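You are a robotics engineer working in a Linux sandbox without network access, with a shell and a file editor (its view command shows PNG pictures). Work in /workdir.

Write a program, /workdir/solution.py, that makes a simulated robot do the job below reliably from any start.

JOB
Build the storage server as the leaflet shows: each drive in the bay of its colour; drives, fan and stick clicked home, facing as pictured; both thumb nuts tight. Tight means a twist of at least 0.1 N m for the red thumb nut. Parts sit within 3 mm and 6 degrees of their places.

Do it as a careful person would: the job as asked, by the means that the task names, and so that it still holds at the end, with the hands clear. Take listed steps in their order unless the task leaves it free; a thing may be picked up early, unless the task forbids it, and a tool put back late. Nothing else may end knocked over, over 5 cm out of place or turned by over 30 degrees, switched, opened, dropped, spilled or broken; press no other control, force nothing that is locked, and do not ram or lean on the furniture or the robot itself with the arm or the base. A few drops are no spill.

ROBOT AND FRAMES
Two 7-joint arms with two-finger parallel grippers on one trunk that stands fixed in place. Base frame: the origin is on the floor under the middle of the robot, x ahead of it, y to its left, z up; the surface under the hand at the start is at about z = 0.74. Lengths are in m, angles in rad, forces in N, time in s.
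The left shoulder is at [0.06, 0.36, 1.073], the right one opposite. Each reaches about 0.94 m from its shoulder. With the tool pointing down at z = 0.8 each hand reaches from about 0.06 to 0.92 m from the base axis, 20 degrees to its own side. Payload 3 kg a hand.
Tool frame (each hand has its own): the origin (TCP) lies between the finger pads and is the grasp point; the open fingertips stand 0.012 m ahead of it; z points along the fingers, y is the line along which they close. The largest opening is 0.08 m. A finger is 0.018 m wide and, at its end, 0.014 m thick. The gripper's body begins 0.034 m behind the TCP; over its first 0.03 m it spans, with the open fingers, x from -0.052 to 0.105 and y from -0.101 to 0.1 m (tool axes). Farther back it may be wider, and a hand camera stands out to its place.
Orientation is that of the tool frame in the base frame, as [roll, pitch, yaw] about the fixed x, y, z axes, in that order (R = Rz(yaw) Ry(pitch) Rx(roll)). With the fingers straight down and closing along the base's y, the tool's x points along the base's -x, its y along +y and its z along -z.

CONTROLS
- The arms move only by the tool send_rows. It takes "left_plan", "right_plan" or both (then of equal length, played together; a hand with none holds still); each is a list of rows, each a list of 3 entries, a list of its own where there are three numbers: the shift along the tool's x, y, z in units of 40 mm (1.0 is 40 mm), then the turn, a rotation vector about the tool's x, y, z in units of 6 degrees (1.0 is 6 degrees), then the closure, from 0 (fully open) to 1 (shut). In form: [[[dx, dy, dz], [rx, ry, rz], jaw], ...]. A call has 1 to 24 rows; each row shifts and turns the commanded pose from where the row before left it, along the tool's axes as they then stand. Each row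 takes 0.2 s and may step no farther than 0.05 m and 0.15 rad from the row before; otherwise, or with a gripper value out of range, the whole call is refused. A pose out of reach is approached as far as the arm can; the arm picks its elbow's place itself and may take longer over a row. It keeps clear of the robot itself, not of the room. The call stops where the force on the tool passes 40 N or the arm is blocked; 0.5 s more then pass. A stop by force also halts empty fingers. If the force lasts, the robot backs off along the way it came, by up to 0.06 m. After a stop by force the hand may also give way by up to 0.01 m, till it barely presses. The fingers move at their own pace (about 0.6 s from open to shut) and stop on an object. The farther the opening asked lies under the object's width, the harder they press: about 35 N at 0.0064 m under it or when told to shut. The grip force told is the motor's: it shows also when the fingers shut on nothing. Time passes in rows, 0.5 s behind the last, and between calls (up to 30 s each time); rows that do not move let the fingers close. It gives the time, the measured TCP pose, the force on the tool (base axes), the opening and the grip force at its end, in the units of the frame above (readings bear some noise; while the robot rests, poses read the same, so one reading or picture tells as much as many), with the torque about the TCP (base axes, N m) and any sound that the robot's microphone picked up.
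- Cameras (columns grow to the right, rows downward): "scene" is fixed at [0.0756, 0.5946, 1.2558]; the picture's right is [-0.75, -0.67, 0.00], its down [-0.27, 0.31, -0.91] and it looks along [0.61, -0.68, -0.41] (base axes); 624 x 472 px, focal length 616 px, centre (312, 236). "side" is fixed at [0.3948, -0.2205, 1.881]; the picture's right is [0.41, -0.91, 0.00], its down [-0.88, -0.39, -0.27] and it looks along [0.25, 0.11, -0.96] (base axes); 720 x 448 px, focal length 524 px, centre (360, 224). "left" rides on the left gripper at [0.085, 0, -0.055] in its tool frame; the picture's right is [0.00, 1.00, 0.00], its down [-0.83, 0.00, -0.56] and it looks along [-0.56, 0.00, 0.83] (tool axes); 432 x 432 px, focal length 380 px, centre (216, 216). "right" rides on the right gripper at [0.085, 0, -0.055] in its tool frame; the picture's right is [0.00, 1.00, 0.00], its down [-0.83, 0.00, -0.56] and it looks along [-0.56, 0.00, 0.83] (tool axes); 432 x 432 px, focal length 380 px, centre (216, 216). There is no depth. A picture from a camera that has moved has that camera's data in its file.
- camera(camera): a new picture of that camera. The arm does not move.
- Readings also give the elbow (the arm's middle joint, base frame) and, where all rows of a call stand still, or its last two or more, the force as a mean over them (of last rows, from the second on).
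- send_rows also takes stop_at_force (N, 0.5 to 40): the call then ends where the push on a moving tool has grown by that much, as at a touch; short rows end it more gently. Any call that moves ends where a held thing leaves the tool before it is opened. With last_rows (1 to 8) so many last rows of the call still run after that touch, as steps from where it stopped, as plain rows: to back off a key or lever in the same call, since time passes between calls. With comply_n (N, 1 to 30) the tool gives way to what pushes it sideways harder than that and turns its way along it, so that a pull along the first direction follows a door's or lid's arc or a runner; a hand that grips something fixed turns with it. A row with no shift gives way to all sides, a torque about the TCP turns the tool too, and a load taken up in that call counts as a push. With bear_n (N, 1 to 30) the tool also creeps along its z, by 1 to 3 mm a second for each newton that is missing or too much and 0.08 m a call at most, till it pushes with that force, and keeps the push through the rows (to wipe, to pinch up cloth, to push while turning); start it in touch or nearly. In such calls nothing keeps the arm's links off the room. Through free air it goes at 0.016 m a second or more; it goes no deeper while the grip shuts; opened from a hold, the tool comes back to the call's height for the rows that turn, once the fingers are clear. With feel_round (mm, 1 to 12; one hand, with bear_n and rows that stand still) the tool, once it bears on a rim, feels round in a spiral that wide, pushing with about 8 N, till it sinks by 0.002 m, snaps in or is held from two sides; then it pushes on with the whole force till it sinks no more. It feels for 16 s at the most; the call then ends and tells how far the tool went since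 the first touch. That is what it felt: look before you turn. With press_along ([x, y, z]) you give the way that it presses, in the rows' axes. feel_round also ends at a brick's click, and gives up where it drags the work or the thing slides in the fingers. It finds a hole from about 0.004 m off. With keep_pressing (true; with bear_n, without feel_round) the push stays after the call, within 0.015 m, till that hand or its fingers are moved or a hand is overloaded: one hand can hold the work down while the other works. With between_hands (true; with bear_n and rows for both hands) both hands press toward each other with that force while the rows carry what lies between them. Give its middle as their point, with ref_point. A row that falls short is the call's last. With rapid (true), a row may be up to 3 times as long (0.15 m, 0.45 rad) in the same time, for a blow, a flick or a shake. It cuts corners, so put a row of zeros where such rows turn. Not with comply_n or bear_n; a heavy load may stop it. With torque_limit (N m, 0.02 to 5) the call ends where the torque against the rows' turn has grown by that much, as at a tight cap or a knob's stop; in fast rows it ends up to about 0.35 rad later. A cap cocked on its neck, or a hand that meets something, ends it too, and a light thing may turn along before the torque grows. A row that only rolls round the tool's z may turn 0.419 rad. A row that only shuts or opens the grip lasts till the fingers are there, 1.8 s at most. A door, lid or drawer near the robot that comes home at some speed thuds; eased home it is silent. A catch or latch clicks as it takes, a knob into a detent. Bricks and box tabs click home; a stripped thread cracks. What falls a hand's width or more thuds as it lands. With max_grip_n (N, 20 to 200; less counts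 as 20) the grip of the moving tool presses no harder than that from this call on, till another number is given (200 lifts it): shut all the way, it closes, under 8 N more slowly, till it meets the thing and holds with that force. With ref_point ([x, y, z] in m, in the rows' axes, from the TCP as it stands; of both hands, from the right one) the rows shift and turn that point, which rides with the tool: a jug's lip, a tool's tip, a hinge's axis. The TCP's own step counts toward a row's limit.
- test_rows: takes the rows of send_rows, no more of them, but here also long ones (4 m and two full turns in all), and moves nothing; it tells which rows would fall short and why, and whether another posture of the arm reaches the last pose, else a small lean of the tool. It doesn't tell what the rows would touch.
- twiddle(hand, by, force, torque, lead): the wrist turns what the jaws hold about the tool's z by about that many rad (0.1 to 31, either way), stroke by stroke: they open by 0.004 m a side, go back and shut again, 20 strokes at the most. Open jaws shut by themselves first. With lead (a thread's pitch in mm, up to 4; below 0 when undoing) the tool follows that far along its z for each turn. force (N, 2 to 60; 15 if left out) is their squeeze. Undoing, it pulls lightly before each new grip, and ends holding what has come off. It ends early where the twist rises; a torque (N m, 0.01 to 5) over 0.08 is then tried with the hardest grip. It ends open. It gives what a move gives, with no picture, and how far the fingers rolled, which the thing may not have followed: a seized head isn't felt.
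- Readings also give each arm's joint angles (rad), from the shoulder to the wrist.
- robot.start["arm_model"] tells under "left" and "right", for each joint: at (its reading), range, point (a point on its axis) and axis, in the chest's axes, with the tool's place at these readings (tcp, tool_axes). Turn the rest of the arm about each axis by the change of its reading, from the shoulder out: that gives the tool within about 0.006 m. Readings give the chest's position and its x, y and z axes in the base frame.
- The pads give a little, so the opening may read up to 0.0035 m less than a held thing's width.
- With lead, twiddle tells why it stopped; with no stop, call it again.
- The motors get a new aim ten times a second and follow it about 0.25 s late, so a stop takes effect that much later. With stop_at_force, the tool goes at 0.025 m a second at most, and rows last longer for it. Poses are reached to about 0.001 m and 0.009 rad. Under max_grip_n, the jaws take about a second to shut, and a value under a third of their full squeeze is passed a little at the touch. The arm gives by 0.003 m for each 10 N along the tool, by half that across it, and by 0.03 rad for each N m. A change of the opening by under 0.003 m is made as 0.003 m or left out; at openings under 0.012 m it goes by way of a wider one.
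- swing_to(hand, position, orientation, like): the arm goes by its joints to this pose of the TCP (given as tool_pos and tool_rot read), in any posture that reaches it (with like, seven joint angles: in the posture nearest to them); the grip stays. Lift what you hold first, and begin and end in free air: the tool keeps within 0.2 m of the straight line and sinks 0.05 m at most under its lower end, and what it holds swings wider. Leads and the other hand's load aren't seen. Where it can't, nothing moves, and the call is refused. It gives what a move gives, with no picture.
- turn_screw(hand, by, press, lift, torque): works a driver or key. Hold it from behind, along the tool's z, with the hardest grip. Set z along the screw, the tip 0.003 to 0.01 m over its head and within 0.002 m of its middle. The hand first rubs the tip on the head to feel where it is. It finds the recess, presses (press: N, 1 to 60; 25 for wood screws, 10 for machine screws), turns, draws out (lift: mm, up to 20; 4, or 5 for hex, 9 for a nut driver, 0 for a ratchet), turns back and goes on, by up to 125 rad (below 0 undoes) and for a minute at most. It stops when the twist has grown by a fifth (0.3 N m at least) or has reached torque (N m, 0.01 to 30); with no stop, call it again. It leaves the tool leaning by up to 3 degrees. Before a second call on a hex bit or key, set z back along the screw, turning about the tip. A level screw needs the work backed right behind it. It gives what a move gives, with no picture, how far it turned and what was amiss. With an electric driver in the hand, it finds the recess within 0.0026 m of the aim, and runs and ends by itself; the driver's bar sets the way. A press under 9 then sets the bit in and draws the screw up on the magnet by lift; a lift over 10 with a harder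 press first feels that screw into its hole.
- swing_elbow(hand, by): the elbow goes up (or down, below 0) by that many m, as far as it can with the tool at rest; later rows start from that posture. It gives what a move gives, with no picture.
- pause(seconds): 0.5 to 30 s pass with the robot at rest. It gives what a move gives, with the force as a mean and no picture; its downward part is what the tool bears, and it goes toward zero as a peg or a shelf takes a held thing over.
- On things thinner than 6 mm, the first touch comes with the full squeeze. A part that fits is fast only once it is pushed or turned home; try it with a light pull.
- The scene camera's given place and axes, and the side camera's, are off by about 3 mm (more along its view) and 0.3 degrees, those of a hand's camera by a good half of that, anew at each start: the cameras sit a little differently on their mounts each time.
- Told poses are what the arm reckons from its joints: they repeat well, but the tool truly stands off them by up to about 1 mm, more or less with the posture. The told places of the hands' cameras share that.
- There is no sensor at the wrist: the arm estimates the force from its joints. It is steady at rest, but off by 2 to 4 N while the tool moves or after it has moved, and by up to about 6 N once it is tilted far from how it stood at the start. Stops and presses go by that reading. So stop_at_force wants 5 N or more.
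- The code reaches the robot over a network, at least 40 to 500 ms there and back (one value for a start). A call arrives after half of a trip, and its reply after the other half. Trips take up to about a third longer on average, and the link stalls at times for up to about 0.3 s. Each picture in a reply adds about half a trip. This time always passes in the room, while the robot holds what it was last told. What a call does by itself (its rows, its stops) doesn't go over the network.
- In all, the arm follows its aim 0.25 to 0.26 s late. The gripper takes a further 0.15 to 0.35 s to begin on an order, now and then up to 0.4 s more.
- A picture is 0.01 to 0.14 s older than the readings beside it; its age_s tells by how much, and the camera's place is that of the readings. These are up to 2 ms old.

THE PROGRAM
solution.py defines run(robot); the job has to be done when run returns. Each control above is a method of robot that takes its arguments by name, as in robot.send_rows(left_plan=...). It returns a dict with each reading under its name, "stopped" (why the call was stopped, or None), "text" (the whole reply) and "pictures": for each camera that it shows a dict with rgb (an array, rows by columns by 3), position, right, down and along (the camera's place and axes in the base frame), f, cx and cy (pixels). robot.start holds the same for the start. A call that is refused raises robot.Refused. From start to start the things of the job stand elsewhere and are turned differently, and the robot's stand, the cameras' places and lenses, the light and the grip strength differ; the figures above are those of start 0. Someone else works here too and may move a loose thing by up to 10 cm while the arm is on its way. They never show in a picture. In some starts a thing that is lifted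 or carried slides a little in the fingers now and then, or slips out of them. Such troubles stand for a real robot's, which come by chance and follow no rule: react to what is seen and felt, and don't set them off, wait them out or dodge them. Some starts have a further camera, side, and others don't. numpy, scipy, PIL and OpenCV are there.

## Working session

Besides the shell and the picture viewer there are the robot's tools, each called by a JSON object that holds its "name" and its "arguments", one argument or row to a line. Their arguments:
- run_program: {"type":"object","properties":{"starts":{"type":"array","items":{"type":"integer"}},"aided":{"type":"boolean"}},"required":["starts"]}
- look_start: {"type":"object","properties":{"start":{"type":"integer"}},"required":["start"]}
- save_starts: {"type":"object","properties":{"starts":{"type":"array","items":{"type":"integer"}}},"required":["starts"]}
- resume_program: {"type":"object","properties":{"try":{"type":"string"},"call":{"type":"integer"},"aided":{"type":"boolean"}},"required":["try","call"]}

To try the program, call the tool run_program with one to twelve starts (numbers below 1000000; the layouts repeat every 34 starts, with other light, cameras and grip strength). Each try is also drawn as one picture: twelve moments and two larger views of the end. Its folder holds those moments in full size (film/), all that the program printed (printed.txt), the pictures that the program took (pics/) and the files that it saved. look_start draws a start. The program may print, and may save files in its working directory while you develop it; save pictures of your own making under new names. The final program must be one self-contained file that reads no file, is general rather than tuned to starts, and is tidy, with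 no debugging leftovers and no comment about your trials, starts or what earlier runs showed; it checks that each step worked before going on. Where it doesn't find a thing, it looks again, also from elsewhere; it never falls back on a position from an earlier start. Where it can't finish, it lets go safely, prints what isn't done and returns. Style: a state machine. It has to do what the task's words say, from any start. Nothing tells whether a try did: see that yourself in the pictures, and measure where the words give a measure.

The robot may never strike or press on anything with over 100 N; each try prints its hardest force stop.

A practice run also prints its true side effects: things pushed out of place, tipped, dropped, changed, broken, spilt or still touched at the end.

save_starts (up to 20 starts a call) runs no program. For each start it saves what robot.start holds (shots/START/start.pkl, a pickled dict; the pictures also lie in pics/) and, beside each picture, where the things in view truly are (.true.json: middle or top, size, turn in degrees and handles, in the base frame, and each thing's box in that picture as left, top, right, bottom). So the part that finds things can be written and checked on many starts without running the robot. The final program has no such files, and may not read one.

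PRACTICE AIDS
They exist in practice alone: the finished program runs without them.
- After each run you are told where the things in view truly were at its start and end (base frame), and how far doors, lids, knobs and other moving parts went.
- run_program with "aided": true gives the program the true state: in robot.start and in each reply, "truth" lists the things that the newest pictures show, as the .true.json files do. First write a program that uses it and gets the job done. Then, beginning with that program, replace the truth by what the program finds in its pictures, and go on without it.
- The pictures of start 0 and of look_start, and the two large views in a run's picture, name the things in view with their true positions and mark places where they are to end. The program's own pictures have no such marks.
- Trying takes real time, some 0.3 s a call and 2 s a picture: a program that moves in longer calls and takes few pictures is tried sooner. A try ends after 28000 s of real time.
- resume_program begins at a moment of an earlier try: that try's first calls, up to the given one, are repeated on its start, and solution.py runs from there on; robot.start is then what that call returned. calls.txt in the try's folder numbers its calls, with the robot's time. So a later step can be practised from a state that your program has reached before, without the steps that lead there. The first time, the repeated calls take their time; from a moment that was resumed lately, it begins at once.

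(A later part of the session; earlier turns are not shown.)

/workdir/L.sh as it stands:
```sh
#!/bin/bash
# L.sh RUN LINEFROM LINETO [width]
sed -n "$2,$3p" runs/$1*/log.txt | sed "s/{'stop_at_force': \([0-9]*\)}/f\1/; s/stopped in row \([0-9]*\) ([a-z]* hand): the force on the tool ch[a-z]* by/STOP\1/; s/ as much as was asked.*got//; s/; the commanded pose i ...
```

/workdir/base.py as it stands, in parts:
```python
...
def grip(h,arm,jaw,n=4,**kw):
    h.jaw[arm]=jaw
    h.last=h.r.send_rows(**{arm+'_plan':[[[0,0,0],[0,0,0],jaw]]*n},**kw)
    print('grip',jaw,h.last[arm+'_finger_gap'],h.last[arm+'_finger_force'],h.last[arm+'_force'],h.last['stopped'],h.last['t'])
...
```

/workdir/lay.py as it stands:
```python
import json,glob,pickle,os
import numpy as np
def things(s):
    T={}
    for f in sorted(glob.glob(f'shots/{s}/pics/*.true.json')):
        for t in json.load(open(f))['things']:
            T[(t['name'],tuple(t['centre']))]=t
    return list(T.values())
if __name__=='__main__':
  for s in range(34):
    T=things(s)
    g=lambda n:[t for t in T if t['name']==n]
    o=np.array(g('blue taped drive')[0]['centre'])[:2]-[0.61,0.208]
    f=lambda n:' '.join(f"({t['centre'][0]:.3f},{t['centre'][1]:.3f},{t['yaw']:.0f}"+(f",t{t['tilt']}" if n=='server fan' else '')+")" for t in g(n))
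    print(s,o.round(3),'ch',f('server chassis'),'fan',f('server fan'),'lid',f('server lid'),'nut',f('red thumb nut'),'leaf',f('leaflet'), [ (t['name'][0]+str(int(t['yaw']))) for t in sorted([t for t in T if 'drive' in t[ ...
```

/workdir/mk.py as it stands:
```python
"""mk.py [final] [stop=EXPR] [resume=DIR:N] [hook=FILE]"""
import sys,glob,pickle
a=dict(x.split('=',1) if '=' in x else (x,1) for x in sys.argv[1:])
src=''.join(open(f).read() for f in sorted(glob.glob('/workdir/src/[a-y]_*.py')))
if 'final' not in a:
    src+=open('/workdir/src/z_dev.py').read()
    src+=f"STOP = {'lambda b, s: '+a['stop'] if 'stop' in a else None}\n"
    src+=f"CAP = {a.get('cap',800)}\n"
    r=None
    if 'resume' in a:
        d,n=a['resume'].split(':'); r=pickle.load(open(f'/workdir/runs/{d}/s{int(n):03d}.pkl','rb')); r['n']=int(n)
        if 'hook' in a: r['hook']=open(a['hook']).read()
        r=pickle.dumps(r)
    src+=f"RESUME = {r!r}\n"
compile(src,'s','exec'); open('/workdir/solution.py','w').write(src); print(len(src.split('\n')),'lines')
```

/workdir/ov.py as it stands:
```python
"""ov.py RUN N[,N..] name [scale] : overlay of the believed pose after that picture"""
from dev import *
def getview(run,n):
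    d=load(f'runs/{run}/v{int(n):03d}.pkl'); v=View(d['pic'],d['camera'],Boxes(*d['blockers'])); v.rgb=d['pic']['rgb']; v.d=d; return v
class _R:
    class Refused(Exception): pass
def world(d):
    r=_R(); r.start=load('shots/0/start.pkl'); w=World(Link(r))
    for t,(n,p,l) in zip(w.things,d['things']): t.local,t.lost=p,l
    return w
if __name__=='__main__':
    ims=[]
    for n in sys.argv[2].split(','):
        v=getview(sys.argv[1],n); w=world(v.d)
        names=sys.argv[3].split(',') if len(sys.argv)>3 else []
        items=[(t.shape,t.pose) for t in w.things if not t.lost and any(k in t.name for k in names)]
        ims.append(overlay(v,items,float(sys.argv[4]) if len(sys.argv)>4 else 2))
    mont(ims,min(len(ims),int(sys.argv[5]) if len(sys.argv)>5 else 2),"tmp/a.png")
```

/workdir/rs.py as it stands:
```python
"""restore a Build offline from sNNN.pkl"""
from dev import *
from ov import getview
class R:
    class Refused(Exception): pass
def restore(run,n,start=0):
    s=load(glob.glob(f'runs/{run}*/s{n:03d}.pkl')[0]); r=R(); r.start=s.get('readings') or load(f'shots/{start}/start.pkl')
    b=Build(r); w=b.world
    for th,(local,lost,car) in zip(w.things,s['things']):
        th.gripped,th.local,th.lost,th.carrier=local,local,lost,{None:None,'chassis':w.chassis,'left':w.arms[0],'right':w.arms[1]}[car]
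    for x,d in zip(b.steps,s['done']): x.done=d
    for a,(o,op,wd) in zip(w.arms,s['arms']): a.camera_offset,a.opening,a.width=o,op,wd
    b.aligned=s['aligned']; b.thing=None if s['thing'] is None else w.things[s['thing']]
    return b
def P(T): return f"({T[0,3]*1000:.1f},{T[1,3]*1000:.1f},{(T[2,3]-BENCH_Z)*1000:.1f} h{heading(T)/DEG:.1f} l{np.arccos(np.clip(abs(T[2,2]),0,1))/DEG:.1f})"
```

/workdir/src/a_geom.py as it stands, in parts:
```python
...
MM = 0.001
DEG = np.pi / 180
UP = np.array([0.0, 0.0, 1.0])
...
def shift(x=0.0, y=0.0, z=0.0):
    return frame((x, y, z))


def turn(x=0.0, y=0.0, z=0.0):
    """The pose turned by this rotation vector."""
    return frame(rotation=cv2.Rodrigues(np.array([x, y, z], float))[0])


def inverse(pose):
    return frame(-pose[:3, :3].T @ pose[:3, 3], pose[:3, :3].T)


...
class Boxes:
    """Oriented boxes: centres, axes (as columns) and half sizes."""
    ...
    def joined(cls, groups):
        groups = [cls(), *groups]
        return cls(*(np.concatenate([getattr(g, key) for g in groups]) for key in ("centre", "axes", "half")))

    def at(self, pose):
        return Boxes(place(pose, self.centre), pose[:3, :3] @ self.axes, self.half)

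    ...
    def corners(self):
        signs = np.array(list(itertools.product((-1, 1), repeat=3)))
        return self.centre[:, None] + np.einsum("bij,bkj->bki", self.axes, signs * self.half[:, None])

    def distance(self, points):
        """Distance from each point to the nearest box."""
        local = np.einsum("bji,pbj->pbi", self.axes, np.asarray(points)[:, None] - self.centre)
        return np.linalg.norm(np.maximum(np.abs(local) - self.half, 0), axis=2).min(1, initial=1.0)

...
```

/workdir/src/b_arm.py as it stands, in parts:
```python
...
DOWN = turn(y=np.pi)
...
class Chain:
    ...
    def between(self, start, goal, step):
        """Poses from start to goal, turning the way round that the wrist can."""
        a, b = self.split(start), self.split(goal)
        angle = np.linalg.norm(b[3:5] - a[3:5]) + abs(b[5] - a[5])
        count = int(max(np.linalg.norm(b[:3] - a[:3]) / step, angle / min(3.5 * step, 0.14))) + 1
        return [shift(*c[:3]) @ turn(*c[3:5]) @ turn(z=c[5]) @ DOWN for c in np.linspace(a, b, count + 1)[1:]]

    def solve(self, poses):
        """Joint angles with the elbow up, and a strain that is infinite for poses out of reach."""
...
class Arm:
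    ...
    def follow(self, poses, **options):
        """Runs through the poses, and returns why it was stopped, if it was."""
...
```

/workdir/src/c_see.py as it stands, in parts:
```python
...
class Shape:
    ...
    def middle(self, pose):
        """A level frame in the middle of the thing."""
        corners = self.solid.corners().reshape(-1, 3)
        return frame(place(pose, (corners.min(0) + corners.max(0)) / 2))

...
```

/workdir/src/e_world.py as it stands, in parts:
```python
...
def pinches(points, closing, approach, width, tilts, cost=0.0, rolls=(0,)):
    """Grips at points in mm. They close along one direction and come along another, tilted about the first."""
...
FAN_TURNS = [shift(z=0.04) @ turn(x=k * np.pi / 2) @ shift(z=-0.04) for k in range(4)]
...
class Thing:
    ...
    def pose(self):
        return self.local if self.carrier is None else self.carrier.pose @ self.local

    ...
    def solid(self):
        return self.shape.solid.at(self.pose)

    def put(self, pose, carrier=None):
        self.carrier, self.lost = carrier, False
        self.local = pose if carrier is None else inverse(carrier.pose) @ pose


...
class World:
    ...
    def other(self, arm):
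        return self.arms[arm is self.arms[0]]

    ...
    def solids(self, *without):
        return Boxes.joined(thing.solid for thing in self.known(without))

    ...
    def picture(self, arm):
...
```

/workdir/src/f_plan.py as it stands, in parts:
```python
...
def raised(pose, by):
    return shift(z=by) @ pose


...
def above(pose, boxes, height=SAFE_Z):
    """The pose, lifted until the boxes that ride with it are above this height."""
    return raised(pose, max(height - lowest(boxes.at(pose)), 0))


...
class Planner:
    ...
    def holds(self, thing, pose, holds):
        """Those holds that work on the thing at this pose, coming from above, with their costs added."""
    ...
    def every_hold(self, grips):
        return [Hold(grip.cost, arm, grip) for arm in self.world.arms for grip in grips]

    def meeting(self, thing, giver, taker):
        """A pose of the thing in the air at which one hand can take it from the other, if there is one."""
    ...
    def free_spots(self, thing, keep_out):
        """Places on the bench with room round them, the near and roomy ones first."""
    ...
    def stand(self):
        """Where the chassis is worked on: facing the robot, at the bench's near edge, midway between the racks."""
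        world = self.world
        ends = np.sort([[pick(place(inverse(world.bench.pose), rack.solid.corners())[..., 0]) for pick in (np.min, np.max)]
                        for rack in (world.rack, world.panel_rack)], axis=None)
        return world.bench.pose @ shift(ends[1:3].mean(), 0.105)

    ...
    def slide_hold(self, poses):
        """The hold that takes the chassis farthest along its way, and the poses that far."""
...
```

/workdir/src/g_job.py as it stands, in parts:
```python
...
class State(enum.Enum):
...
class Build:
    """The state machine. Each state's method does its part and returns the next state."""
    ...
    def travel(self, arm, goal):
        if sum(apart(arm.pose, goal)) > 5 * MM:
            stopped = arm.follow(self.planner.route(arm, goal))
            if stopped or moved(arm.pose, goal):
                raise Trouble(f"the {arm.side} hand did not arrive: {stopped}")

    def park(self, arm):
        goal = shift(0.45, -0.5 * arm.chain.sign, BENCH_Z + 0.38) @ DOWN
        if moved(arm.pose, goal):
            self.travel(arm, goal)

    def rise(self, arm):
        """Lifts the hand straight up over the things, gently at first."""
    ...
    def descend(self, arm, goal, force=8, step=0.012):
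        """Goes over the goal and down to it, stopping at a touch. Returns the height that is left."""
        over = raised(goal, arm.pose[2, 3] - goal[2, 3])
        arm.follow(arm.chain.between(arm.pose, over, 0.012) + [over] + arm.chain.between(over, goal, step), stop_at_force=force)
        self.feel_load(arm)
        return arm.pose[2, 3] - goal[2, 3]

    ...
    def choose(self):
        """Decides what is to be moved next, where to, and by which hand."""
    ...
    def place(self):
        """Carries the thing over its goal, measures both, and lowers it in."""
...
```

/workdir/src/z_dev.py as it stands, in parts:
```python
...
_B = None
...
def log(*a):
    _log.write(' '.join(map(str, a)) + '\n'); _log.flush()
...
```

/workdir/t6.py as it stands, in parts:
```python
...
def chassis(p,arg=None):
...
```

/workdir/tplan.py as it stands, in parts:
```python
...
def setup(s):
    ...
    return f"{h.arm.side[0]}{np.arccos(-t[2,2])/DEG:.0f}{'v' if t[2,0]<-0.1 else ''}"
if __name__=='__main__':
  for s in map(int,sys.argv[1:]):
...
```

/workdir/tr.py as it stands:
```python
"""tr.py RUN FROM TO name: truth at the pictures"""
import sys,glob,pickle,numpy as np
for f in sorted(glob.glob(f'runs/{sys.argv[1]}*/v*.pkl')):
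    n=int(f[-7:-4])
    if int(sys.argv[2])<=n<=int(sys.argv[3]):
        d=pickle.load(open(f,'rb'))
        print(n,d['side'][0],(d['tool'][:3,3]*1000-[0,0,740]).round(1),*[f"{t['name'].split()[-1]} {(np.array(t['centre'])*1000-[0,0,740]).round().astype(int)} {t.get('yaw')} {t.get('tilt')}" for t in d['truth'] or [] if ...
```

View /workdir/tmp/a.png

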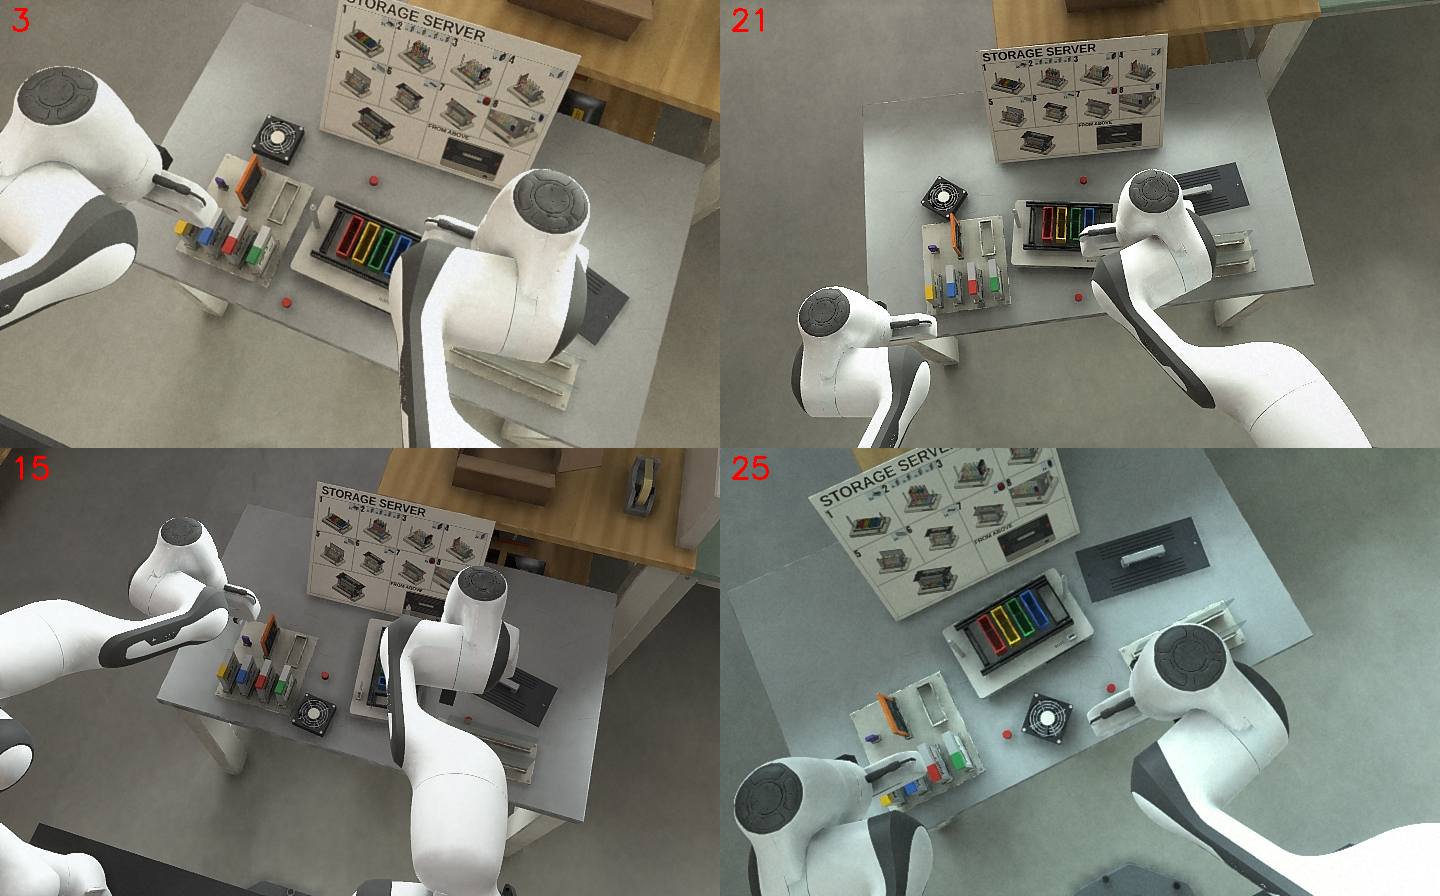

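```bash
cd /workdir && cat > t29.py <<'E'
from tplan import *
from rs import P
for s in (3,21):
    b=setup(s); w=b.world
    w.chassis.put(b.planner.stand())
    for d in w.drives: d.lost=True
    fan=w.fan; print(s,P(fan.pose),P(w.filter.pose), w.filter.solid.corners()[...,0].max())
    obstacles=w.solids(fan); arm=w.arms[0]
    for spin in FAN_TURNS[:2]:
      for off in (0,-15,15):
        for tilt in (0,8,-8,15,-15,22,-22,30,-30):
          for g in pinches([(12,0,40+off)],Y,-X,80,[tilt]):
            tool=fan.pose@spin@g.pose
            q,st=arm.chain.solve([tool,raised(tool,0.17)])
            hand=arm.hand(0.08).at(tool)
            gap=Boxes.joined(hand.at(shift(z=z)) for z in (0,0.02,0.045,0.07,0.1,0.13)).gap(obstacles)
            if np.isfinite(st[0]) and gap>-0.006: print('  ',off,tilt,P(tool),st.round(2),round(gap*1000,1),q[:,3].round(2))
E
python t29.py
```

```text
3 (843.0,158.0,12.5 h-90.0 l90.0) (725.0,195.0,0.0 h-90.0 l0.0) 0.765
   0 -30 (843.0,198.0,24.5 h90.0 l30.0) [1.13 0.55] -2.1 [0.79 0.94]
   0 -30 (843.0,198.0,24.5 h-90.0 l30.0) [1.23 0.68] -2.1 [0.79 0.94]
   15 -15 (843.0,213.0,24.5 h90.0 l15.0) [1.07 0.65] -2.0 [0.8  0.89]
   15 -15 (843.0,213.0,24.5 h-90.0 l15.0) [1.26 0.88] -2.0 [0.8  0.89]
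   15 -22 (843.0,213.0,24.5 h90.0 l22.0) [1.02 0.57] 5.0 [0.81 0.93]
   15 -22 (843.0,213.0,24.5 h-90.0 l22.0) [1.15 0.74] 5.0 [0.81 0.93]
   15 -30 (843.0,213.0,24.5 h90.0 l30.0) [1.06 0.52] 7.5 [0.81 0.95]
   15 -30 (843.0,213.0,24.5 h-90.0 l30.0) [1.15 0.65] 7.5 [0.81 0.95]
   0 -8 (843.0,198.0,24.5 h-0.0 l8.0) [0.6 0.4] 11.3 [1.   1.08]
   0 -15 (843.0,198.0,24.5 h-0.0 l15.0) [0.38 0.24] 6.3 [1.18 1.26]
   0 -22 (843.0,198.0,24.5 h-0.0 l22.0) [0.3  0.17] -1.3 [1.29 1.4 ]
   -15 -8 (858.0,198.0,24.5 h-0.0 l8.0) [1.09 0.66] 11.3 [0.82 0.92]
   -15 -15 (858.0,198.0,24.5 h-0.0 l15.0) [0.54 0.32] 10.5 [1.05 1.15]
   -15 -22 (858.0,198.0,24.5 h-0.0 l22.0) [0.38 0.21] 9.9 [1.19 1.31]
   -15 -30 (858.0,198.0,24.5 h-0.0 l30.0) [0.34 0.17] 1.8 [1.29 1.44]
   15 0 (828.0,198.0,24.5 h0.0 l0.0) [0.88 0.64] 11.0 [0.88 0.93]
   15 -8 (828.0,198.0,24.5 h-0.0 l8.0) [0.41 0.28] 0.4 [1.14 1.2 ]
21 (863.4,192.5,12.5 h-128.0 l90.0) (775.0,195.0,0.0 h-90.0 l0.0) 0.8150000000000001
```

```bash
cd /workdir && cat > t29.py <<'E'
from tplan import *
from rs import P
def until(s):
    b=setup(s); w=b.world
    try:
      for k in range(30):
        st=b.choose()
        if st is State.FINISH: break
        if st is State.SLIDE:
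            h,poses=b.planner.slide_hold(b.path); w.chassis.put(poses[-1]); continue
        c=b.carry; th=b.thing
        if c.second:
            th.carrier,th.local=c.second.arm,inverse(c.second.grip.pose); c.second.arm.width=c.second.grip.width; continue
        th.put(raised(c.goal,-b.step.short if b.seating else 0),w.chassis if b.seating else None)
        if b.seating: b.step.done=True
    except Trouble as e: print(s,e)
    return b
if __name__=='__main__':
    b=until(3); w=b.world; fan=w.fan; pl=b.planner
    print(P(fan.pose)); st=pl.holds(fan,fan.pose,pl.every_hold(fan.grips))
    for h in st: print(h.arm.side,h.cost,P(fan.pose@h.grip.pose))
    for t in w.things: print(t.name,P(t.pose))
E
python t29.py
```

```text
3 no way to take the fan
(843.0,158.0,12.5 h-90.0 l90.0)
left 0.962892036584468 (843.0,198.0,24.5 h-0.0 l15.0)
left 0.9628920365844682 (843.0,198.0,24.5 h-0.0 l15.0)
bench (511.0,-100.0,0.0 h-90.0 l0.0)
leaflet (903.0,-40.0,0.0 h-90.0 l0.0)
chassis (616.0,-80.1,0.0 h-90.0 l0.0)
lid (786.0,-403.0,-0.0 h-108.0 l0.0)
panel rack (610.0,-370.0,0.0 h-90.0 l0.0)
blue drive (616.0,-128.1,28.0 h-90.0 l0.0)
green drive (616.0,-96.1,28.0 h-90.0 l0.0)
yellow drive (616.0,-64.1,28.0 h-90.0 l0.0)
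red drive (616.0,-32.1,28.0 h-90.0 l0.0)
dust filter (725.0,195.0,0.0 h-90.0 l0.0)
boot stick (710.0,255.0,0.0 h-90.0 l0.0)
rack (610.0,184.5,0.0 h-90.0 l0.0)
side panel (585.6,-370.0,4.0 h-90.0 l0.0)
side panel (634.4,-370.0,4.0 h-90.0 l0.0)
fan (843.0,158.0,12.5 h-90.0 l90.0)
thumb nut (836.0,-14.0,0.0 h153.0 l0.0)
thumb nut (633.1,357.9,0.0 h0.0 l0.0)
```

```bash
cd /workdir && cat > t30.py <<'E'
from t29 import *
b=until(3); w=b.world; thing=fan=w.fan; pl=b.planner
st=pl.holds(fan,fan.pose,pl.every_hold(fan.grips)); giver=st[0]
deep=[h for h in pl.every_hold(fan.grips) if not h.grip.snug and thing.shape.solid.distance([h.grip.pose[:3, 3]])[0] == 0 and h.arm is not giver.arm]
for taker in deep:
    a, b = giver.grip.pose, taker.grip.pose
    taking = Boxes.joined(taker.arm.hand(taker.grip.width + 12 * MM).at(b @ shift(z=-back)) for back in (0, 0.03, 0.06))
    print(round(a[:3,2]@b[:3,2],2), round(1000*taking.gap(giver.arm.hand(giver.grip.release).at(a)),1), (inverse(a)@b)[:3,3].round(3), (inverse(a)@b)[:3,0].round(2), pl.meeting(thing,giver,taker) is not None)
E
python t30.py
```

```text
3 no way to take the fan
0.0 -39.0 [-0.   -0.03  0.01] [ 0.97 -0.    0.26] False
0.26 -9.7 [-0.03  0.    0.  ] [-0. -1. -0.] False
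-0.0 -39.0 [-0.    0.03  0.01] [-0.97  0.   -0.26] False
-0.26 -20.9 [0.02 0.   0.02] [0. 1. 0.] False
0.0 -39.0 [-0.   -0.03  0.01] [-0.97  0.   -0.26] False
0.26 -9.7 [-0.03  0.    0.  ] [0. 1. 0.] False
-0.0 -39.0 [-0.    0.03  0.01] [ 0.97 -0.    0.26] False
-0.26 -20.9 [0.02 0.   0.02] [ 0. -1.  0.] False
0.07 -46.7 [-0.   -0.03  0.01] [ 0.93 -0.26  0.25] False
0.25 -12.4 [-0.03  0.    0.  ] [-0.25 -0.97 -0.07] False
-0.07 -29.5 [-0.    0.03  0.01] [-0.93  0.26 -0.25] False
-0.25 -24.4 [0.02 0.   0.02] [0.25 0.97 0.07] False
0.07 -46.7 [-0.   -0.03  0.01] [-0.93  0.26 -0.25] False
0.25 -12.4 [-0.03  0.    0.  ] [0.25 0.97 0.07] False
-0.07 -29.5 [-0.    0.03  0.01] [ 0.93 -0.26  0.25] False
-0.25 -24.4 [0.02 0.   0.02] [-0.25 -0.97 -0.07] False
-0.07 -29.5 [-0.   -0.03  0.01] [0.93 0.26 0.25] False
0.25 -12.4 [-0.03  0.    0.  ] [ 0.25 -0.97  0.07] False
0.07 -46.7 [-0.    0.03  0.01] [-0.93 -0.26 -0.25] False
-0.25 -24.4 [0.02 0.   0.02] [-0.25  0.97 -0.07] False
-0.07 -29.5 [-0.   -0.03  0.01] [-0.93 -0.26 -0.25] False
0.25 -12.4 [-0.03  0.    0.  ] [-0.25  0.97 -0.07] False
0.07 -46.7 [-0.    0.03  0.01] [0.93 0.26 0.25] False
-0.25 -24.4 [0.02 0.   0.02] [ 0.25 -0.97  0.07] False
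```

```bash
cd /workdir && for s in 34 40 46 58; do echo == $s; grep -n -B4 -A1 "left the tool\|slipped" runs/030_start$s/log.txt | grep -v "^--" | sed "s/; the commanded pose.*//; s/  */ /g" | cut -c1-170 | head -14; done; cat runs/030_start40/printed.txt | head
```

```text
== 34
== 40
281- #166 picture left
282- locate dust filter True [0.82] (724.2,293.7,4.2 h-90.0 l0.2) d[-0.9 -0.2 0. ][-0.1 0.4 0.1] 0.0s
283- #167 t439 l 6 {'stop_at_force': 10} p[748.7 294.5 93.9] F[-2.1 0.1 -0.7] gap25.7/0 
284- #168 t441 l 2 p[748.7 294.5 93.9] F[-1.9 0.2 -0.7] gap6.0/36 
285: #169 t443 l 14 p[748.9 294.9 188.6] F[-1.1 0. -1.6] gap0.0/28 stopped in row 10 (left hand): the held thing left the tool
286:TROUBLE the left hand could not rise: stopped in row 10 (left hand): the held thing left the tool
287-RECOVER dust filter
558- #328 picture left
559- locate boot stick True [0.58] (709.4,353.7,4.1 h-90.6 l0.7) d[-1.3 1.5 -0.1][ 1.9 1.2 -2.1] 0.1s
560- #329 t1202 l 7 {'stop_at_force': 10} p[709.2 354.8 38.6] F[ 0.9 -2. 0.1] gap37.7/0 hardest press of base, trunk or arm so far: 34 N
561- #330 t1203 l 2 p[709.2 354.9 38.6] F[ 0.9 -2. 0.1] gap18.0/31 hardest press of base, trunk or arm so far: 34 N
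562: #331 t1207 l 14 p[709.2 353.8 208.4] F[-1.8 -1.4 -0.3] gap9.5/0 heard: thud | hardest press of base, trunk or arm so far: 34 N | stopped in row 14 (left hand): the h
563:TROUBLE the left hand could not rise: stopped in row 14 (left hand): the held thing left the tool
564-RECOVER boot stick
== 46
91- #52 picture left
92- locate blue drive True [0.72] (611.0,258.3,4.1 h-90.0 l0.4) d[-0.9 0.4 0.1][0.2 0.3 0.1] 0.1s
93- #53 t149 l 6 {'stop_at_force': 10} p[610.1 259.1 90.2] F[-0.1 0.2 0.7] gap80.1/0 
94- #54 t150 l 2 p[609.9 259.2 90.3] F[-0.7 0.4 0.6] gap70.0/30 
95: #55 t153 l 14 p[609.6 258.5 183.8] F[-0.3 1.3 -0.7] gap62.0/0 stopped in row 10 (left hand): the held thing left the tool
96:TROUBLE the left hand could not rise: stopped in row 10 (left hand): the held thing left the tool
97-RECOVER blue drive
== 58
235- #136 picture left
236- locate dust filter True [0.81] (724.3,245.4,4.2 h-90.1 l0.3) d[-1.6 2.4 -0.5][0.8 1. 0.1] 0.0s
237- #137 t402 l 6 {'stop_at_force': 10} p[701.7 245.9 94. ] F[ 2.4 -0.4 0.5] gap25.8/0 
238- #138 t404 l 2 p[701.5 245.8 93.7] F[ 2. -0.4 2. ] gap6.0/31 
239: #139 t406 l 14 p[701. 245.8 126.2] F[ 0. -1.2 0.9] gap0.0/24 stopped in row 6 (left hand): the held thing left the tool
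240:TROUBLE the left hand could not rise: stopped in row 6 (left hand): the held thing left the tool
241-RECOVER dust filter
PICK: the left hand missed the fan
PICK: the left hand could not rise: stopped in row 10 (left hand): the held thing left the tool; the commanded pose is now the measured one
PICK: the left hand met something on its way down
PICK: the left hand met something on its way down
PICK: the left hand met something on its way down
PICK: the left hand met something on its way down
PICK: the left hand could not rise: stopped in row 14 (left hand): the held thing left the tool; the commanded pose is now the measured one
PICK: the left hand missed the boot stick
PICK: the left hand missed the boot stick
PICK: the left hand missed the boot stick
```

```bash
cd /workdir && cat > t30.py <<'E'
from t29 import *
b=until(25); w=b.world; pl=b.planner; ch=w.chassis
for t in w.things: print(t.name,P(t.pose))
ob=w.solids(ch)
for h in pl.every_hold(ch.grips):
    tool=ch.pose@h.grip.pose; q,st=h.arm.chain.solve([tool,raised(tool,0.175)])
    if np.isfinite(st[0]): print(h.arm.side,P(tool),st.round(2),q[:,3].round(2),round(1000*h.arm.hand(0.08).at(tool).gap(ob),1))
print([P(p) for p in b.path[::5]])
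b=until(15); w=b.world; pl=b.planner
print([ (t.name,P(t.pose)) for t in (w.fan,w.chassis,w.lid)]); print(list(np.round(s,2) for s in itertools.islice(pl.free_spots(w.fan,b.keep_out),24)))
E
python t30.py
```

```text
25 the chassis is out of reach
bench (561.0,-100.0,0.0 h-90.0 l0.0)
leaflet (938.1,-40.0,0.0 h-90.0 l0.0)
chassis (841.1,-82.8,0.0 h-85.0 l0.0)
lid (861.0,-382.0,0.0 h-98.0 l0.0)
panel rack (660.0,-370.0,0.0 h-90.0 l0.0)
blue drive (660.1,208.0,0.0 h-90.0 l0.0)
green drive (660.1,114.0,0.0 h-90.0 l0.0)
yellow drive (660.1,255.0,0.0 h-90.0 l0.0)
red drive (660.1,161.0,0.0 h-90.0 l0.0)
dust filter (775.0,195.0,0.0 h-90.0 l0.0)
boot stick (760.0,255.0,0.0 h-90.0 l0.0)
rack (660.0,184.5,0.0 h-90.0 l0.0)
side panel (635.6,-370.0,4.0 h-90.0 l0.0)
side panel (684.4,-370.0,4.0 h-90.0 l0.0)
fan (692.9,348.1,0.0 h0.0 l0.0)
thumb nut (603.1,357.9,0.0 h90.0 l0.0)
thumb nut (643.1,-562.1,0.0 h-90.0 l0.0)
['(841.1,-82.8,0.0 h-85.0 l0.0)', '(801.3,-82.2,0.0 h-86.1 l0.0)', '(761.5,-81.6,0.0 h-87.3 l0.0)', '(721.7,-80.9,0.0 h-88.4 l0.0)', '(681.9,-80.3,0.0 h-89.5 l0.0)']
15 no way to move the fan
[('fan', '(697.6,210.5,224.6 h90.1 l90.0)'), ('chassis', '(738.5,-176.1,0.0 h-174.0 l0.0)'), ('lid', '(790.0,-422.0,0.0 h-103.0 l0.0)')]
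[array([0.7 , 0.3 , 0.74]), array([0.62, 0.3 , 0.74]), array([0.76, 0.3 , 0.74]), array([0.86, 0.3 , 0.74]), array([0.86, 0.22, 0.74]), array([0.84, 0.16, 0.74])]
```

```bash
cd /workdir && python tr.py 030_start58 160 166 chassis | cut -c1-220; python lay.py | awk '{print}' | sed 's/leaf.*//' | cut -c1-150
```

```text
164 l [591.7  55.2 264.4] chassis [602 -30  72] -90.0 0
166 l [592.   55.4 142.1] chassis [602 -30  72] -90.0 0
0 [ 0.05 -0.05] ch (0.834,-0.164,95) fan (0.704,0.298,-61,t90) lid (0.815,-0.464,74) nut (0.596,0.226,-63) (0.576,-0.333,96) 
1 [ 0.05 -0.05] ch (0.779,-0.148,77) fan (0.870,0.235,20,t87) lid (0.828,-0.446,-83) nut (0.642,-0.254,55) (0.578,0.175,-21) 
2 [0.   0.05] ch (0.726,-0.040,-89) fan (0.580,-0.110,-117,t90) lid (0.794,-0.335,-105) nut (0.608,0.088,121) (0.848,-0.085,101) 
3 [0. 0.] ch (0.683,-0.069,-92) fan (0.843,0.198,-90,t90) lid (0.786,-0.403,-108) nut (0.836,-0.014,153) (0.548,0.043,9) 
4 [ 0.  -0.1] ch (0.719,-0.184,101) fan (0.840,0.027,35,t90) lid (0.756,-0.487,83) nut (0.563,-0.103,97) (0.557,-0.208,96) 
5 [ 0.05 -0.05] ch (0.754,-0.110,-90) fan (0.860,0.242,27,t92) lid (0.914,-0.437,178) nut (0.620,-0.025,-156) (0.897,-0.120,-46) 
6 [0.  0.1] ch (0.684,0.045,-90) fan (0.788,0.384,37,t95) lid (0.805,-0.320,-25) nut (0.668,-0.121,130) (0.828,0.136,-39) 
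7 [0. 0.] ch (0.729,-0.085,110) fan (0.841,0.346,177,t90) lid (0.825,-0.466,-27) nut (0.556,0.047,-138) (0.582,-0.015,72) 
8 [0.  0.1] ch (0.714,0.038,-90) fan (0.871,0.115,146,t90) lid (0.799,-0.352,105) nut (0.595,-0.010,-95) (0.590,-0.114,-36) 
9 [0.05 0.  ] ch (0.723,-0.067,-85) fan (0.844,0.324,48,t87) lid (0.837,-0.424,-101) nut (0.593,0.005,-170) (0.573,-0.397,11) 
10 [0.   0.05] ch (0.750,-0.020,-86) fan (0.886,0.351,80,t90) lid (0.777,-0.313,-87) nut (0.530,0.214,121) (0.623,-0.029,-173) 
11 [0.   0.05] ch (0.733,-0.015,-90) fan (0.803,0.354,42,t87) lid (0.842,-0.426,-179) nut (0.575,0.111,55) (0.569,-0.114,-176) 
12 [0.   0.05] ch (0.717,-0.003,20) fan (0.581,0.381,90,t92) lid (0.758,-0.386,86) nut (0.545,-0.264,103) (0.846,0.209,89) 
13 [0. 0.] ch (0.759,-0.088,-100) fan (0.634,0.341,143,t90) lid (0.871,-0.400,0) nut (0.827,0.100,107) (0.581,-0.138,-171) 
14 [0.   0.05] ch (0.728,-0.041,-85) fan (0.827,0.153,-10,t90) lid (0.789,-0.357,74) nut (0.565,-0.147,-124) (0.530,-0.316,80) 
15 [ 0.   -0.05] ch (0.737,-0.162,-174) fan (0.577,-0.016,173,t90) lid (0.790,-0.422,-103) nut (0.683,-0.008,12) (0.670,-0.370,-161) 
16 [0.05 0.  ] ch (0.790,-0.085,59) fan (0.775,0.130,-90,t0) lid (0.796,-0.449,84) nut (0.877,0.122,161) (0.598,-0.416,121) 
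17 [ 0.05 -0.1 ] ch (0.753,-0.174,171) fan (0.668,0.239,90,t88) lid (0.823,-0.546,99) nut (0.882,-0.329,-138) (0.578,-0.145,46) 
18 [ 0.05 -0.05] ch (0.798,-0.131,-81) fan (0.622,-0.126,-50,t90) lid (0.900,-0.481,142) nut (0.619,-0.004,-24) (0.641,-0.053,25) 
19 [0. 0.] ch (0.734,-0.096,-103) fan (0.807,0.223,0,t87) lid (0.774,-0.392,96) nut (0.598,-0.184,-20) (0.548,-0.203,-115) 
20 [ 0.   -0.05] ch (0.670,-0.123,-103) fan (0.610,0.263,90,t90) lid (0.906,-0.515,18) nut (0.796,0.129,99) (0.534,-0.252,-178) 
21 [0.05 0.  ] ch (0.755,-0.063,-100) fan (0.888,0.224,-128,t90) lid (0.822,-0.377,-85) nut (0.604,-0.067,53) (0.892,-0.118,-8) 
22 [0.05 0.  ] ch (0.768,-0.080,-90) fan (0.626,0.038,77,t90) lid (0.821,-0.437,-71) nut (0.895,-0.216,-131) (0.625,-0.150,166) 
23 [ 0.05 -0.05] ch (0.805,-0.115,-78) fan (0.623,0.271,91,t93) lid (0.927,-0.489,39) nut (0.618,-0.014,-152) (0.656,-0.229,2) 
24 [0.   0.05] ch (0.725,-0.037,-97) fan (0.800,0.288,0,t93) lid (0.867,-0.388,-17) nut (0.822,0.149,25) (0.546,-0.408,57) 
25 [0.05 0.  ] ch (0.827,-0.084,-85) fan (0.648,-0.060,-135,t90) lid (0.861,-0.382,-98) nut (0.655,0.023,-16) (0.647,-0.200,-100) 
26 [0.   0.05] ch (0.702,-0.036,-93) fan (0.686,0.384,90,t91) lid (0.800,-0.345,87) nut (0.853,0.108,-140) (0.843,0.065,117) 
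27 [0. 0.] ch (0.718,-0.080,-90) fan (0.565,0.014,-130,t90) lid (0.764,-0.413,-87) nut (0.573,-0.138,-111) (0.840,-0.137,97) 
28 [0.  0.1] ch (0.629,0.017,89) fan (0.812,0.078,-91,t90) lid (0.826,-0.362,-50) nut (0.541,0.178,136) (0.785,-0.033,-99) 
29 [0. 0.] ch (0.694,-0.037,-21) fan (0.829,0.142,0,t88) lid (0.865,-0.447,-12) nut (0.562,-0.209,121) (0.525,-0.287,-178) 
30 [ 0.05 -0.05] ch (0.817,-0.143,-94) fan (0.573,0.248,-180,t85) lid (0.876,-0.498,64) nut (0.663,-0.137,78) (0.609,-0.182,57) 
31 [ 0.05 -0.05] ch (0.732,-0.128,-83) fan (0.657,0.262,90,t93) lid (0.940,-0.491,-4) nut (0.597,-0.215,59) (0.875,-0.182,-102) 
32 [ 0.05 -0.05] ch (0.751,-0.122,-98) fan (0.641,0.308,173,t90) lid (0.847,-0.482,-90) nut (0.781,-0.300,63) (0.603,-0.224,149) 
33 [ 0.   -0.05] ch (0.760,-0.137,-76) fan (0.810,0.246,5,t93) lid (0.767,-0.461,-85) nut (0.588,-0.232,-69) (0.577,-0.116,57) 
```

```bash
cd /workdir && python mk.py "stop=s=='pick' or s=='slide'"
```

```text
1835 lines
```

{"name": "run_program", "arguments": {
  "starts": [25],
  "aided": true
}}

```text
start 25: the program ran to its end; ended at 36 s after 13 calls; force stops 0; side effects: none; picture: runs/031_start25/film.png
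truly, at the start (base frame, m): server chassis middle [0.827, -0.084, 0.812], turned -85.0 degrees; dust filter middle [0.775, 0.195, 0.792], turned -90.0 degrees; clear side panel middle [0.636, -0.37, 0.795], turned -90.0 degrees; clear side panel middle [0.684, -0.37, 0.795], turned -90.0 degrees; server lid middle [0.861, -0.382, 0.754], turned -98.0 degrees; red taped drive middle [0.66, 0.161, 0.794], turned -90.0 degrees; yellow taped drive middle [0.66, 0.255, 0.794], turned -90.0 degrees; green taped drive middle [0.66, 0.114, 0.794], turned -90.0 degrees; blue taped drive middle [0.66, 0.208, 0.794], turned -90.0 degrees; server fan middle [0.648, -0.06, 0.752], turned -135.0 degrees; red thumb nut middle [0.655, 0.023, 0.747], turned -16.0 degrees; red thumb nut middle [0.647, -0.2, 0.747], turned -100.0 degrees; purple boot stick middle [0.76, 0.255, 0.765], turned -90.0 degrees
truly, at the end (base frame, m): server chassis middle [0.827, -0.084, 0.812], turned -85.0 degrees; dust filter middle [0.775, 0.195, 0.792], turned -90.0 degrees; clear side panel middle [0.636, -0.37, 0.795], turned -90.0 degrees; clear side panel middle [0.684, -0.37, 0.795], turned -90.0 degrees; server lid middle [0.861, -0.382, 0.754], turned -98.0 degrees; red taped drive middle [0.66, 0.161, 0.794], turned -90.0 degrees; yellow taped drive middle [0.66, 0.255, 0.794], turned -90.0 degrees; green taped drive middle [0.66, 0.114, 0.794], turned -90.0 degrees; blue taped drive middle [0.66, 0.208, 0.794], turned -90.0 degrees; server fan middle [0.648, -0.06, 0.752], turned -135.0 degrees; red thumb nut middle [0.655, 0.023, 0.747], turned -16.0 degrees; red thumb nut middle [0.647, -0.2, 0.747], turned -100.0 degrees; purple boot stick middle [0.76, 0.255, 0.765], turned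 -90.0 degrees
```

```bash
cd /workdir && ls runs/031_start25/*.pkl && cat > h2.py <<'E'
def tr(name):
    return [(np.round(np.array(t['centre'])*1000-[0,0,740]).tolist(),t['yaw'],t.get('tilt')) for t in _B.link.truth if name in t['name']]
def haul(b,arm,name,point,tilt,force,move,spin=0,yaw=0):
    w=b.world
    tool=shift(*point)@turn(z=yaw*DEG)@turn(y=-tilt*DEG)@DOWN@turn(z=np.pi)@shift(z=-0.012-0.009*np.tan(tilt*DEG))
    b.park(w.other(arm)); arm.opening=0.0
    b.travel(arm,above(tool,arm.hand())); w.picture(arm); log('BEFORE',tr(name))
    b.descend(arm,raised(tool,0.006)); b.descend(arm,raised(tool,-0.006),6,0.0015)
    s=arm.pose; g=shift(*move)@shift(*s[:3,3])@turn(z=spin*DEG)@shift(*-s[:3,3])@s
    arm.follow([s,s]+arm.chain.between(s,g,0.005),bear_n=force,press_along=(-UP@s[:3,:3]).tolist())
    b.rise(arm); w.picture(arm); log('AFTER',tilt,force,move,spin,tr(name))
globals().update(tr=tr,haul=haul)
def go(self):
    w=self.world; L,R=w.arms
    c=w.fan.shape.middle(w.fan.pose)[:3,3]
    haul(self,R,'fan',c+[0,0,0.0125],0,8,[-0.03,0,0],25)
    haul(self,R,'fan',c+[-0.03,0,0.0125],22,8,[0,0.03,0],-25)
    haul(self,R,'chassis',place(w.chassis.pose,[0.045,-0.078,0.028]),15,15,[-0.02,0,0])
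    haul(self,R,'chassis',place(w.chassis.pose,[0.045,-0.078,0.028])-[0.01,0,0],15,28,[-0.02,0,0])
    haul(self,R,'lid',place(w.lid.pose,[0.075,0,0.003]),15,10,[0,-0.03,0],0)
    return State.DONE
Build.choose=go
E
python mk.py resume=031_start25:13 hook=h2.py
```

```text
runs/031_start25/s013.pkl
runs/031_start25/v004.pkl
runs/031_start25/v006.pkl
runs/031_start25/v011.pkl
runs/031_start25/v013.pkl
1835 lines
```

{"name": "resume_program", "arguments": {
  "try": "031_start25",
  "call": 13,
  "aided": true
}}

```text
start 25: the program ran to its end; ended at 130 s after 36 calls; force stops 1, the hardest at 40 N; side effects: none; picture: runs/032_start25/film.png
truly, at the start (base frame, m): server chassis middle [0.827, -0.084, 0.812], turned -85.0 degrees; dust filter middle [0.775, 0.195, 0.792], turned -90.0 degrees; clear side panel middle [0.636, -0.37, 0.795], turned -90.0 degrees; clear side panel middle [0.684, -0.37, 0.795], turned -90.0 degrees; server lid middle [0.861, -0.382, 0.754], turned -98.0 degrees; red taped drive middle [0.66, 0.161, 0.794], turned -90.0 degrees; yellow taped drive middle [0.66, 0.255, 0.794], turned -90.0 degrees; green taped drive middle [0.66, 0.114, 0.794], turned -90.0 degrees; blue taped drive middle [0.66, 0.208, 0.794], turned -90.0 degrees; server fan middle [0.648, -0.06, 0.752], turned -135.0 degrees; red thumb nut middle [0.655, 0.023, 0.747], turned -16.0 degrees; red thumb nut middle [0.647, -0.2, 0.747], turned -100.0 degrees; purple boot stick middle [0.76, 0.255, 0.765], turned -90.0 degrees
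truly, at the end (base frame, m): server chassis middle [0.827, -0.084, 0.812], turned -85.0 degrees; dust filter middle [0.775, 0.195, 0.792], turned -90.0 degrees; clear side panel middle [0.636, -0.37, 0.795], turned -90.0 degrees; clear side panel middle [0.684, -0.37, 0.795], turned -90.0 degrees; server lid middle [0.862, -0.41, 0.754], turned -99.0 degrees; red taped drive middle [0.66, 0.161, 0.794], turned -90.0 degrees; yellow taped drive middle [0.66, 0.255, 0.794], turned -90.0 degrees; green taped drive middle [0.66, 0.114, 0.794], turned -90.0 degrees; blue taped drive middle [0.66, 0.208, 0.794], turned -90.0 degrees; server fan middle [0.648, -0.043, 0.752], turned -149.0 degrees; red thumb nut middle [0.655, 0.023, 0.747], turned -16.0 degrees; red thumb nut middle [0.647, -0.2, 0.747], turned -100.0 degrees; purple boot stick middle [0.76, 0.255, 0.765], turned -90.0 degrees
```

```bash
cd /workdir && ./L.sh 032 1 60 230
```

```text
 #14 t40 r 16 p[646.4 -60.8 187.4] F[0.7 -0.3 0.8] gap0.0/27 
BEFORE [([648.0, -60.0, 12.0], -135.0, 90)]
 #16 t46 r 15 f8 p[646.2 -60.4 43.2] F[0.7 0.5 1.2] gap0.0/27 
 #17 t49 r 10 f6 p[646.9 -60.5 37.4] F[1.2 0.1 0.7] gap0.0/27 STOP9
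 #18 t50 r 24 {'bear_n': 8} p[647.1 -59.7 37.7] F[0.1 0.8 1.8] gap1.0/0 stopped in row 4 (right hand): the force on the tool passed its limit at 40 N (the readings are from after the stop)
 #19 t54 r 13 p[646.4 -60.4 186.7] F[-0.1 1.3 0.3] gap0.0/0 
AFTER 0 8 [-0.03, 0, 0] 25 [([648.0, -63.0, 12.0], -135.0, 90)]
 #21 t55 r 4 p[611.1 -60.2 189.6] F[0.7 0.6 0.3] gap0.0/0 
BEFORE [([648.0, -63.0, 12.0], -135.0, 90)]
 #23 t62 r 14 f8 p[610.4 -60.8 45.8] F[1.1 1.2 1.1] gap0.0/0 
 #24 t65 r 10 f6 p[610.1 -61.1 39.8] F[-0.7 0.6 1.2] gap0.0/0 STOP9
 #25 t70 r 24 {'bear_n': 8} p[610.8 -42.7 39.9] F[0.7 -3.7 8.3] gap0.0/0 
 #26 t74 r 13 {'bear_n': 8} p[611. -30.9 39.8] F[0.7 -1.5 7.7] gap0.0/0 
 #27 t77 r 13 p[611. -30.1 186.5] F[0.1 0.4 -0.3] gap0.0/0 
AFTER 22 8 [0, 0.03, 0] -25 [([648.0, -43.0, 12.0], -149.0, 90)]
 #29 t79 r 8 p[761.9 -133.4 189.2] F[0. 0.2 -0.2] gap0.0/0 
BEFORE [([827.0, -84.0, 72.0], -85.0, 0)]
 #31 t86 r 14 f8 p[764. -132.3 48.6] F[0.7 0. 0. ] gap0.0/0 
 #32 t89 r 10 f6 p[762.3 -133.2 42.4] F[0.4 0.7 -0.2] gap0.0/0 STOP10
 #33 t91 r 7 {'bear_n': 15} p[746.8 -134.1 39.7] F[6.7 -1.6 12.3] gap0.0/0 
 #34 t94 r 13 p[743.8 -132.4 180.2] F[1.1 0.6 -0.3] gap0.0/0 
AFTER 15 15 [-0.02, 0, 0] 0 [([827.0, -84.0, 72.0], -85.0, 0)]
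 #36 t96 r 2 p[753.2 -133.3 189.3] F[0.7 1. 0.1] gap0.0/0 
BEFORE [([827.0, -84.0, 72.0], -85.0, 0)]
 #38 t103 r 14 f8 p[752.5 -132. 48.7] F[-0.1 1.1 0.5] gap0.0/0 
 #39 t105 r 10 f6 p[752.2 -132.9 41.4] F[-0.1 1.2 0.4] gap0.0/0 STOP10
 #40 t107 r 7 {'bear_n': 28} p[739.9 -133.1 37.8] F[7.4 -3.1 24.5] gap0.0/0 
 #41 t111 r 13 p[737. -130.6 171.7] F[-0.3 1.3 -1.3] gap0.0/0 
AFTER 15 28 [-0.02, 0, 0] 0 [([827.0, -84.0, 72.0], -85.0, 0)]
 #43 t114 r 13 p[846. -455.9 189.1] F[-0.6 0.2 0.8] gap0.0/0 
BEFORE [([861.0, -382.0, 14.0], -98.0, 0)]
 #45 t122 r 16 f8 p[845.7 -454.4 23.5] F[0.1 -0.8 0.2] gap0.0/0 
 #46 t124 r 11 f6 p[845.9 -456.1 18.5] F[0.1 0. 0.2] gap0.0/0 STOP9
 #47 t127 r 8 {'bear_n': 10} p[847.3 -485. 18.3] F[0.3 2. 11.5] gap0.0/0 
 #48 t130 r 14 p[845.8 -485.6 180.8] F[-0.2 0.9 0.6] gap0.0/0 
AFTER 15 10 [0, -0.03, 0] 0 [([862.0, -410.0, 14.0], -99.0, 0)]
END done=0 real 51s cpu 1s sim
```

```bash
cd /workdir && grep -n -B9 "met something" runs/030_start40/log.txt | head -24 | cut -c1-200; ls runs/030_start40/s2[5-9]*.pkl runs/030_start40/s3*.pkl
```

```text
428-CHOOSE 
429-   plan thumb nut relay left cost1.78 tool(826.3,134.4,16.7 h0.0 l30.0) goal(754.2,457.3,0.0 h0.0 l0.0)  6.9s
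430-PICK thumb nut
431-   #259 t688 r 22  p[ 449.4 -500.2  380.7] F[ 0.8  0.4 -0.2] gap20.1/0 
432-   #260 t693 l 24  p[708.  248.3 249.9] F[-1.2 -1.6 -1.7] gap38.1/0 
433-   #261 t696 l 11  p[826.3 134.1 190.2] F[-0.4 -1.  -1.1] gap38.1/0 
434-   #262 picture left
435-      locate thumb nut True [0.76] (826.3,134.5,0.0 h-90.0 l0.0) d[-0.1 -0.  -0. ][-0.  0. -0.] 0.0s
436-   #263 t703 l 14 {'stop_at_force': 10} p[829.  136.9  63.7] F[-1.9  0.   0.9] gap38.1/0 the left forearm leant on something, up to 33 N | stopped in row 14 (left hand): the arm was blocked (forea
437:TROUBLE the left hand met something on its way down
438-RECOVER thumb nut
439-   #264 t706 l 12  p[829.3 136.5 188.9] F[-0.3 -0.7  1.2] gap38.1/0 the left forearm leant on something, up to 10 N
440-CHOOSE 
441-   plan thumb nut relay left cost1.78 tool(826.3,134.5,16.7 h0.0 l30.0) goal(754.2,457.3,0.0 h0.0 l0.0)  7.1s
442-PICK thumb nut
443-   #265 t714 l 2  p[825.6 134.3 189.5] F[-1.  -1.8  1.2] gap38.1/0 
444-   #266 picture left
445-      locate thumb nut True [0.77] (826.4,134.8,0.0 h-90.0 l0.0) d[-0.3  0.1  0. ][-0.  0. -0.] 0.0s
446-   #267 t720 l 14 {'stop_at_force': 10} p[828.1 135.9  64.6] F[-0.9 -2.3 -0.7] gap38.1/0 the left forearm leant on something, up to 34 N | hardest press of base, trunk or arm so far: 34 N
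447:TROUBLE the left hand met something on its way down
448-RECOVER thumb nut
449-   #268 t723 l 12  p[827.1 136.3 182.4] F[-0.6 -1.7 -1.1] gap38.1/0 the left forearm leant on something, up to 34 N | hardest press of base, trunk or arm so far: 34 N
450-CHOOSE 
451-   plan thumb nut relay left cost1.78 tool(826.4,134.8,16.7 h-0.0 l30.0) goal(754.2,457.3,0.0 h0.0 l0.0)  6.9s
runs/030_start40/s258.pkl
runs/030_start40/s264.pkl
runs/030_start40/s268.pkl
runs/030_start40/s272.pkl
runs/030_start40/s276.pkl
runs/030_start40/s291.pkl
runs/030_start40/s308.pkl
runs/030_start40/s324.pkl
runs/030_start40/s332.pkl
runs/030_start40/s343.pkl
runs/030_start40/s347.pkl
runs/030_start40/s355.pkl
runs/030_start40/s363.pkl
runs/030_start40/s371.pkl
runs/030_start40/s379.pkl
runs/030_start40/s387.pkl
runs/030_start40/s394.pkl
```

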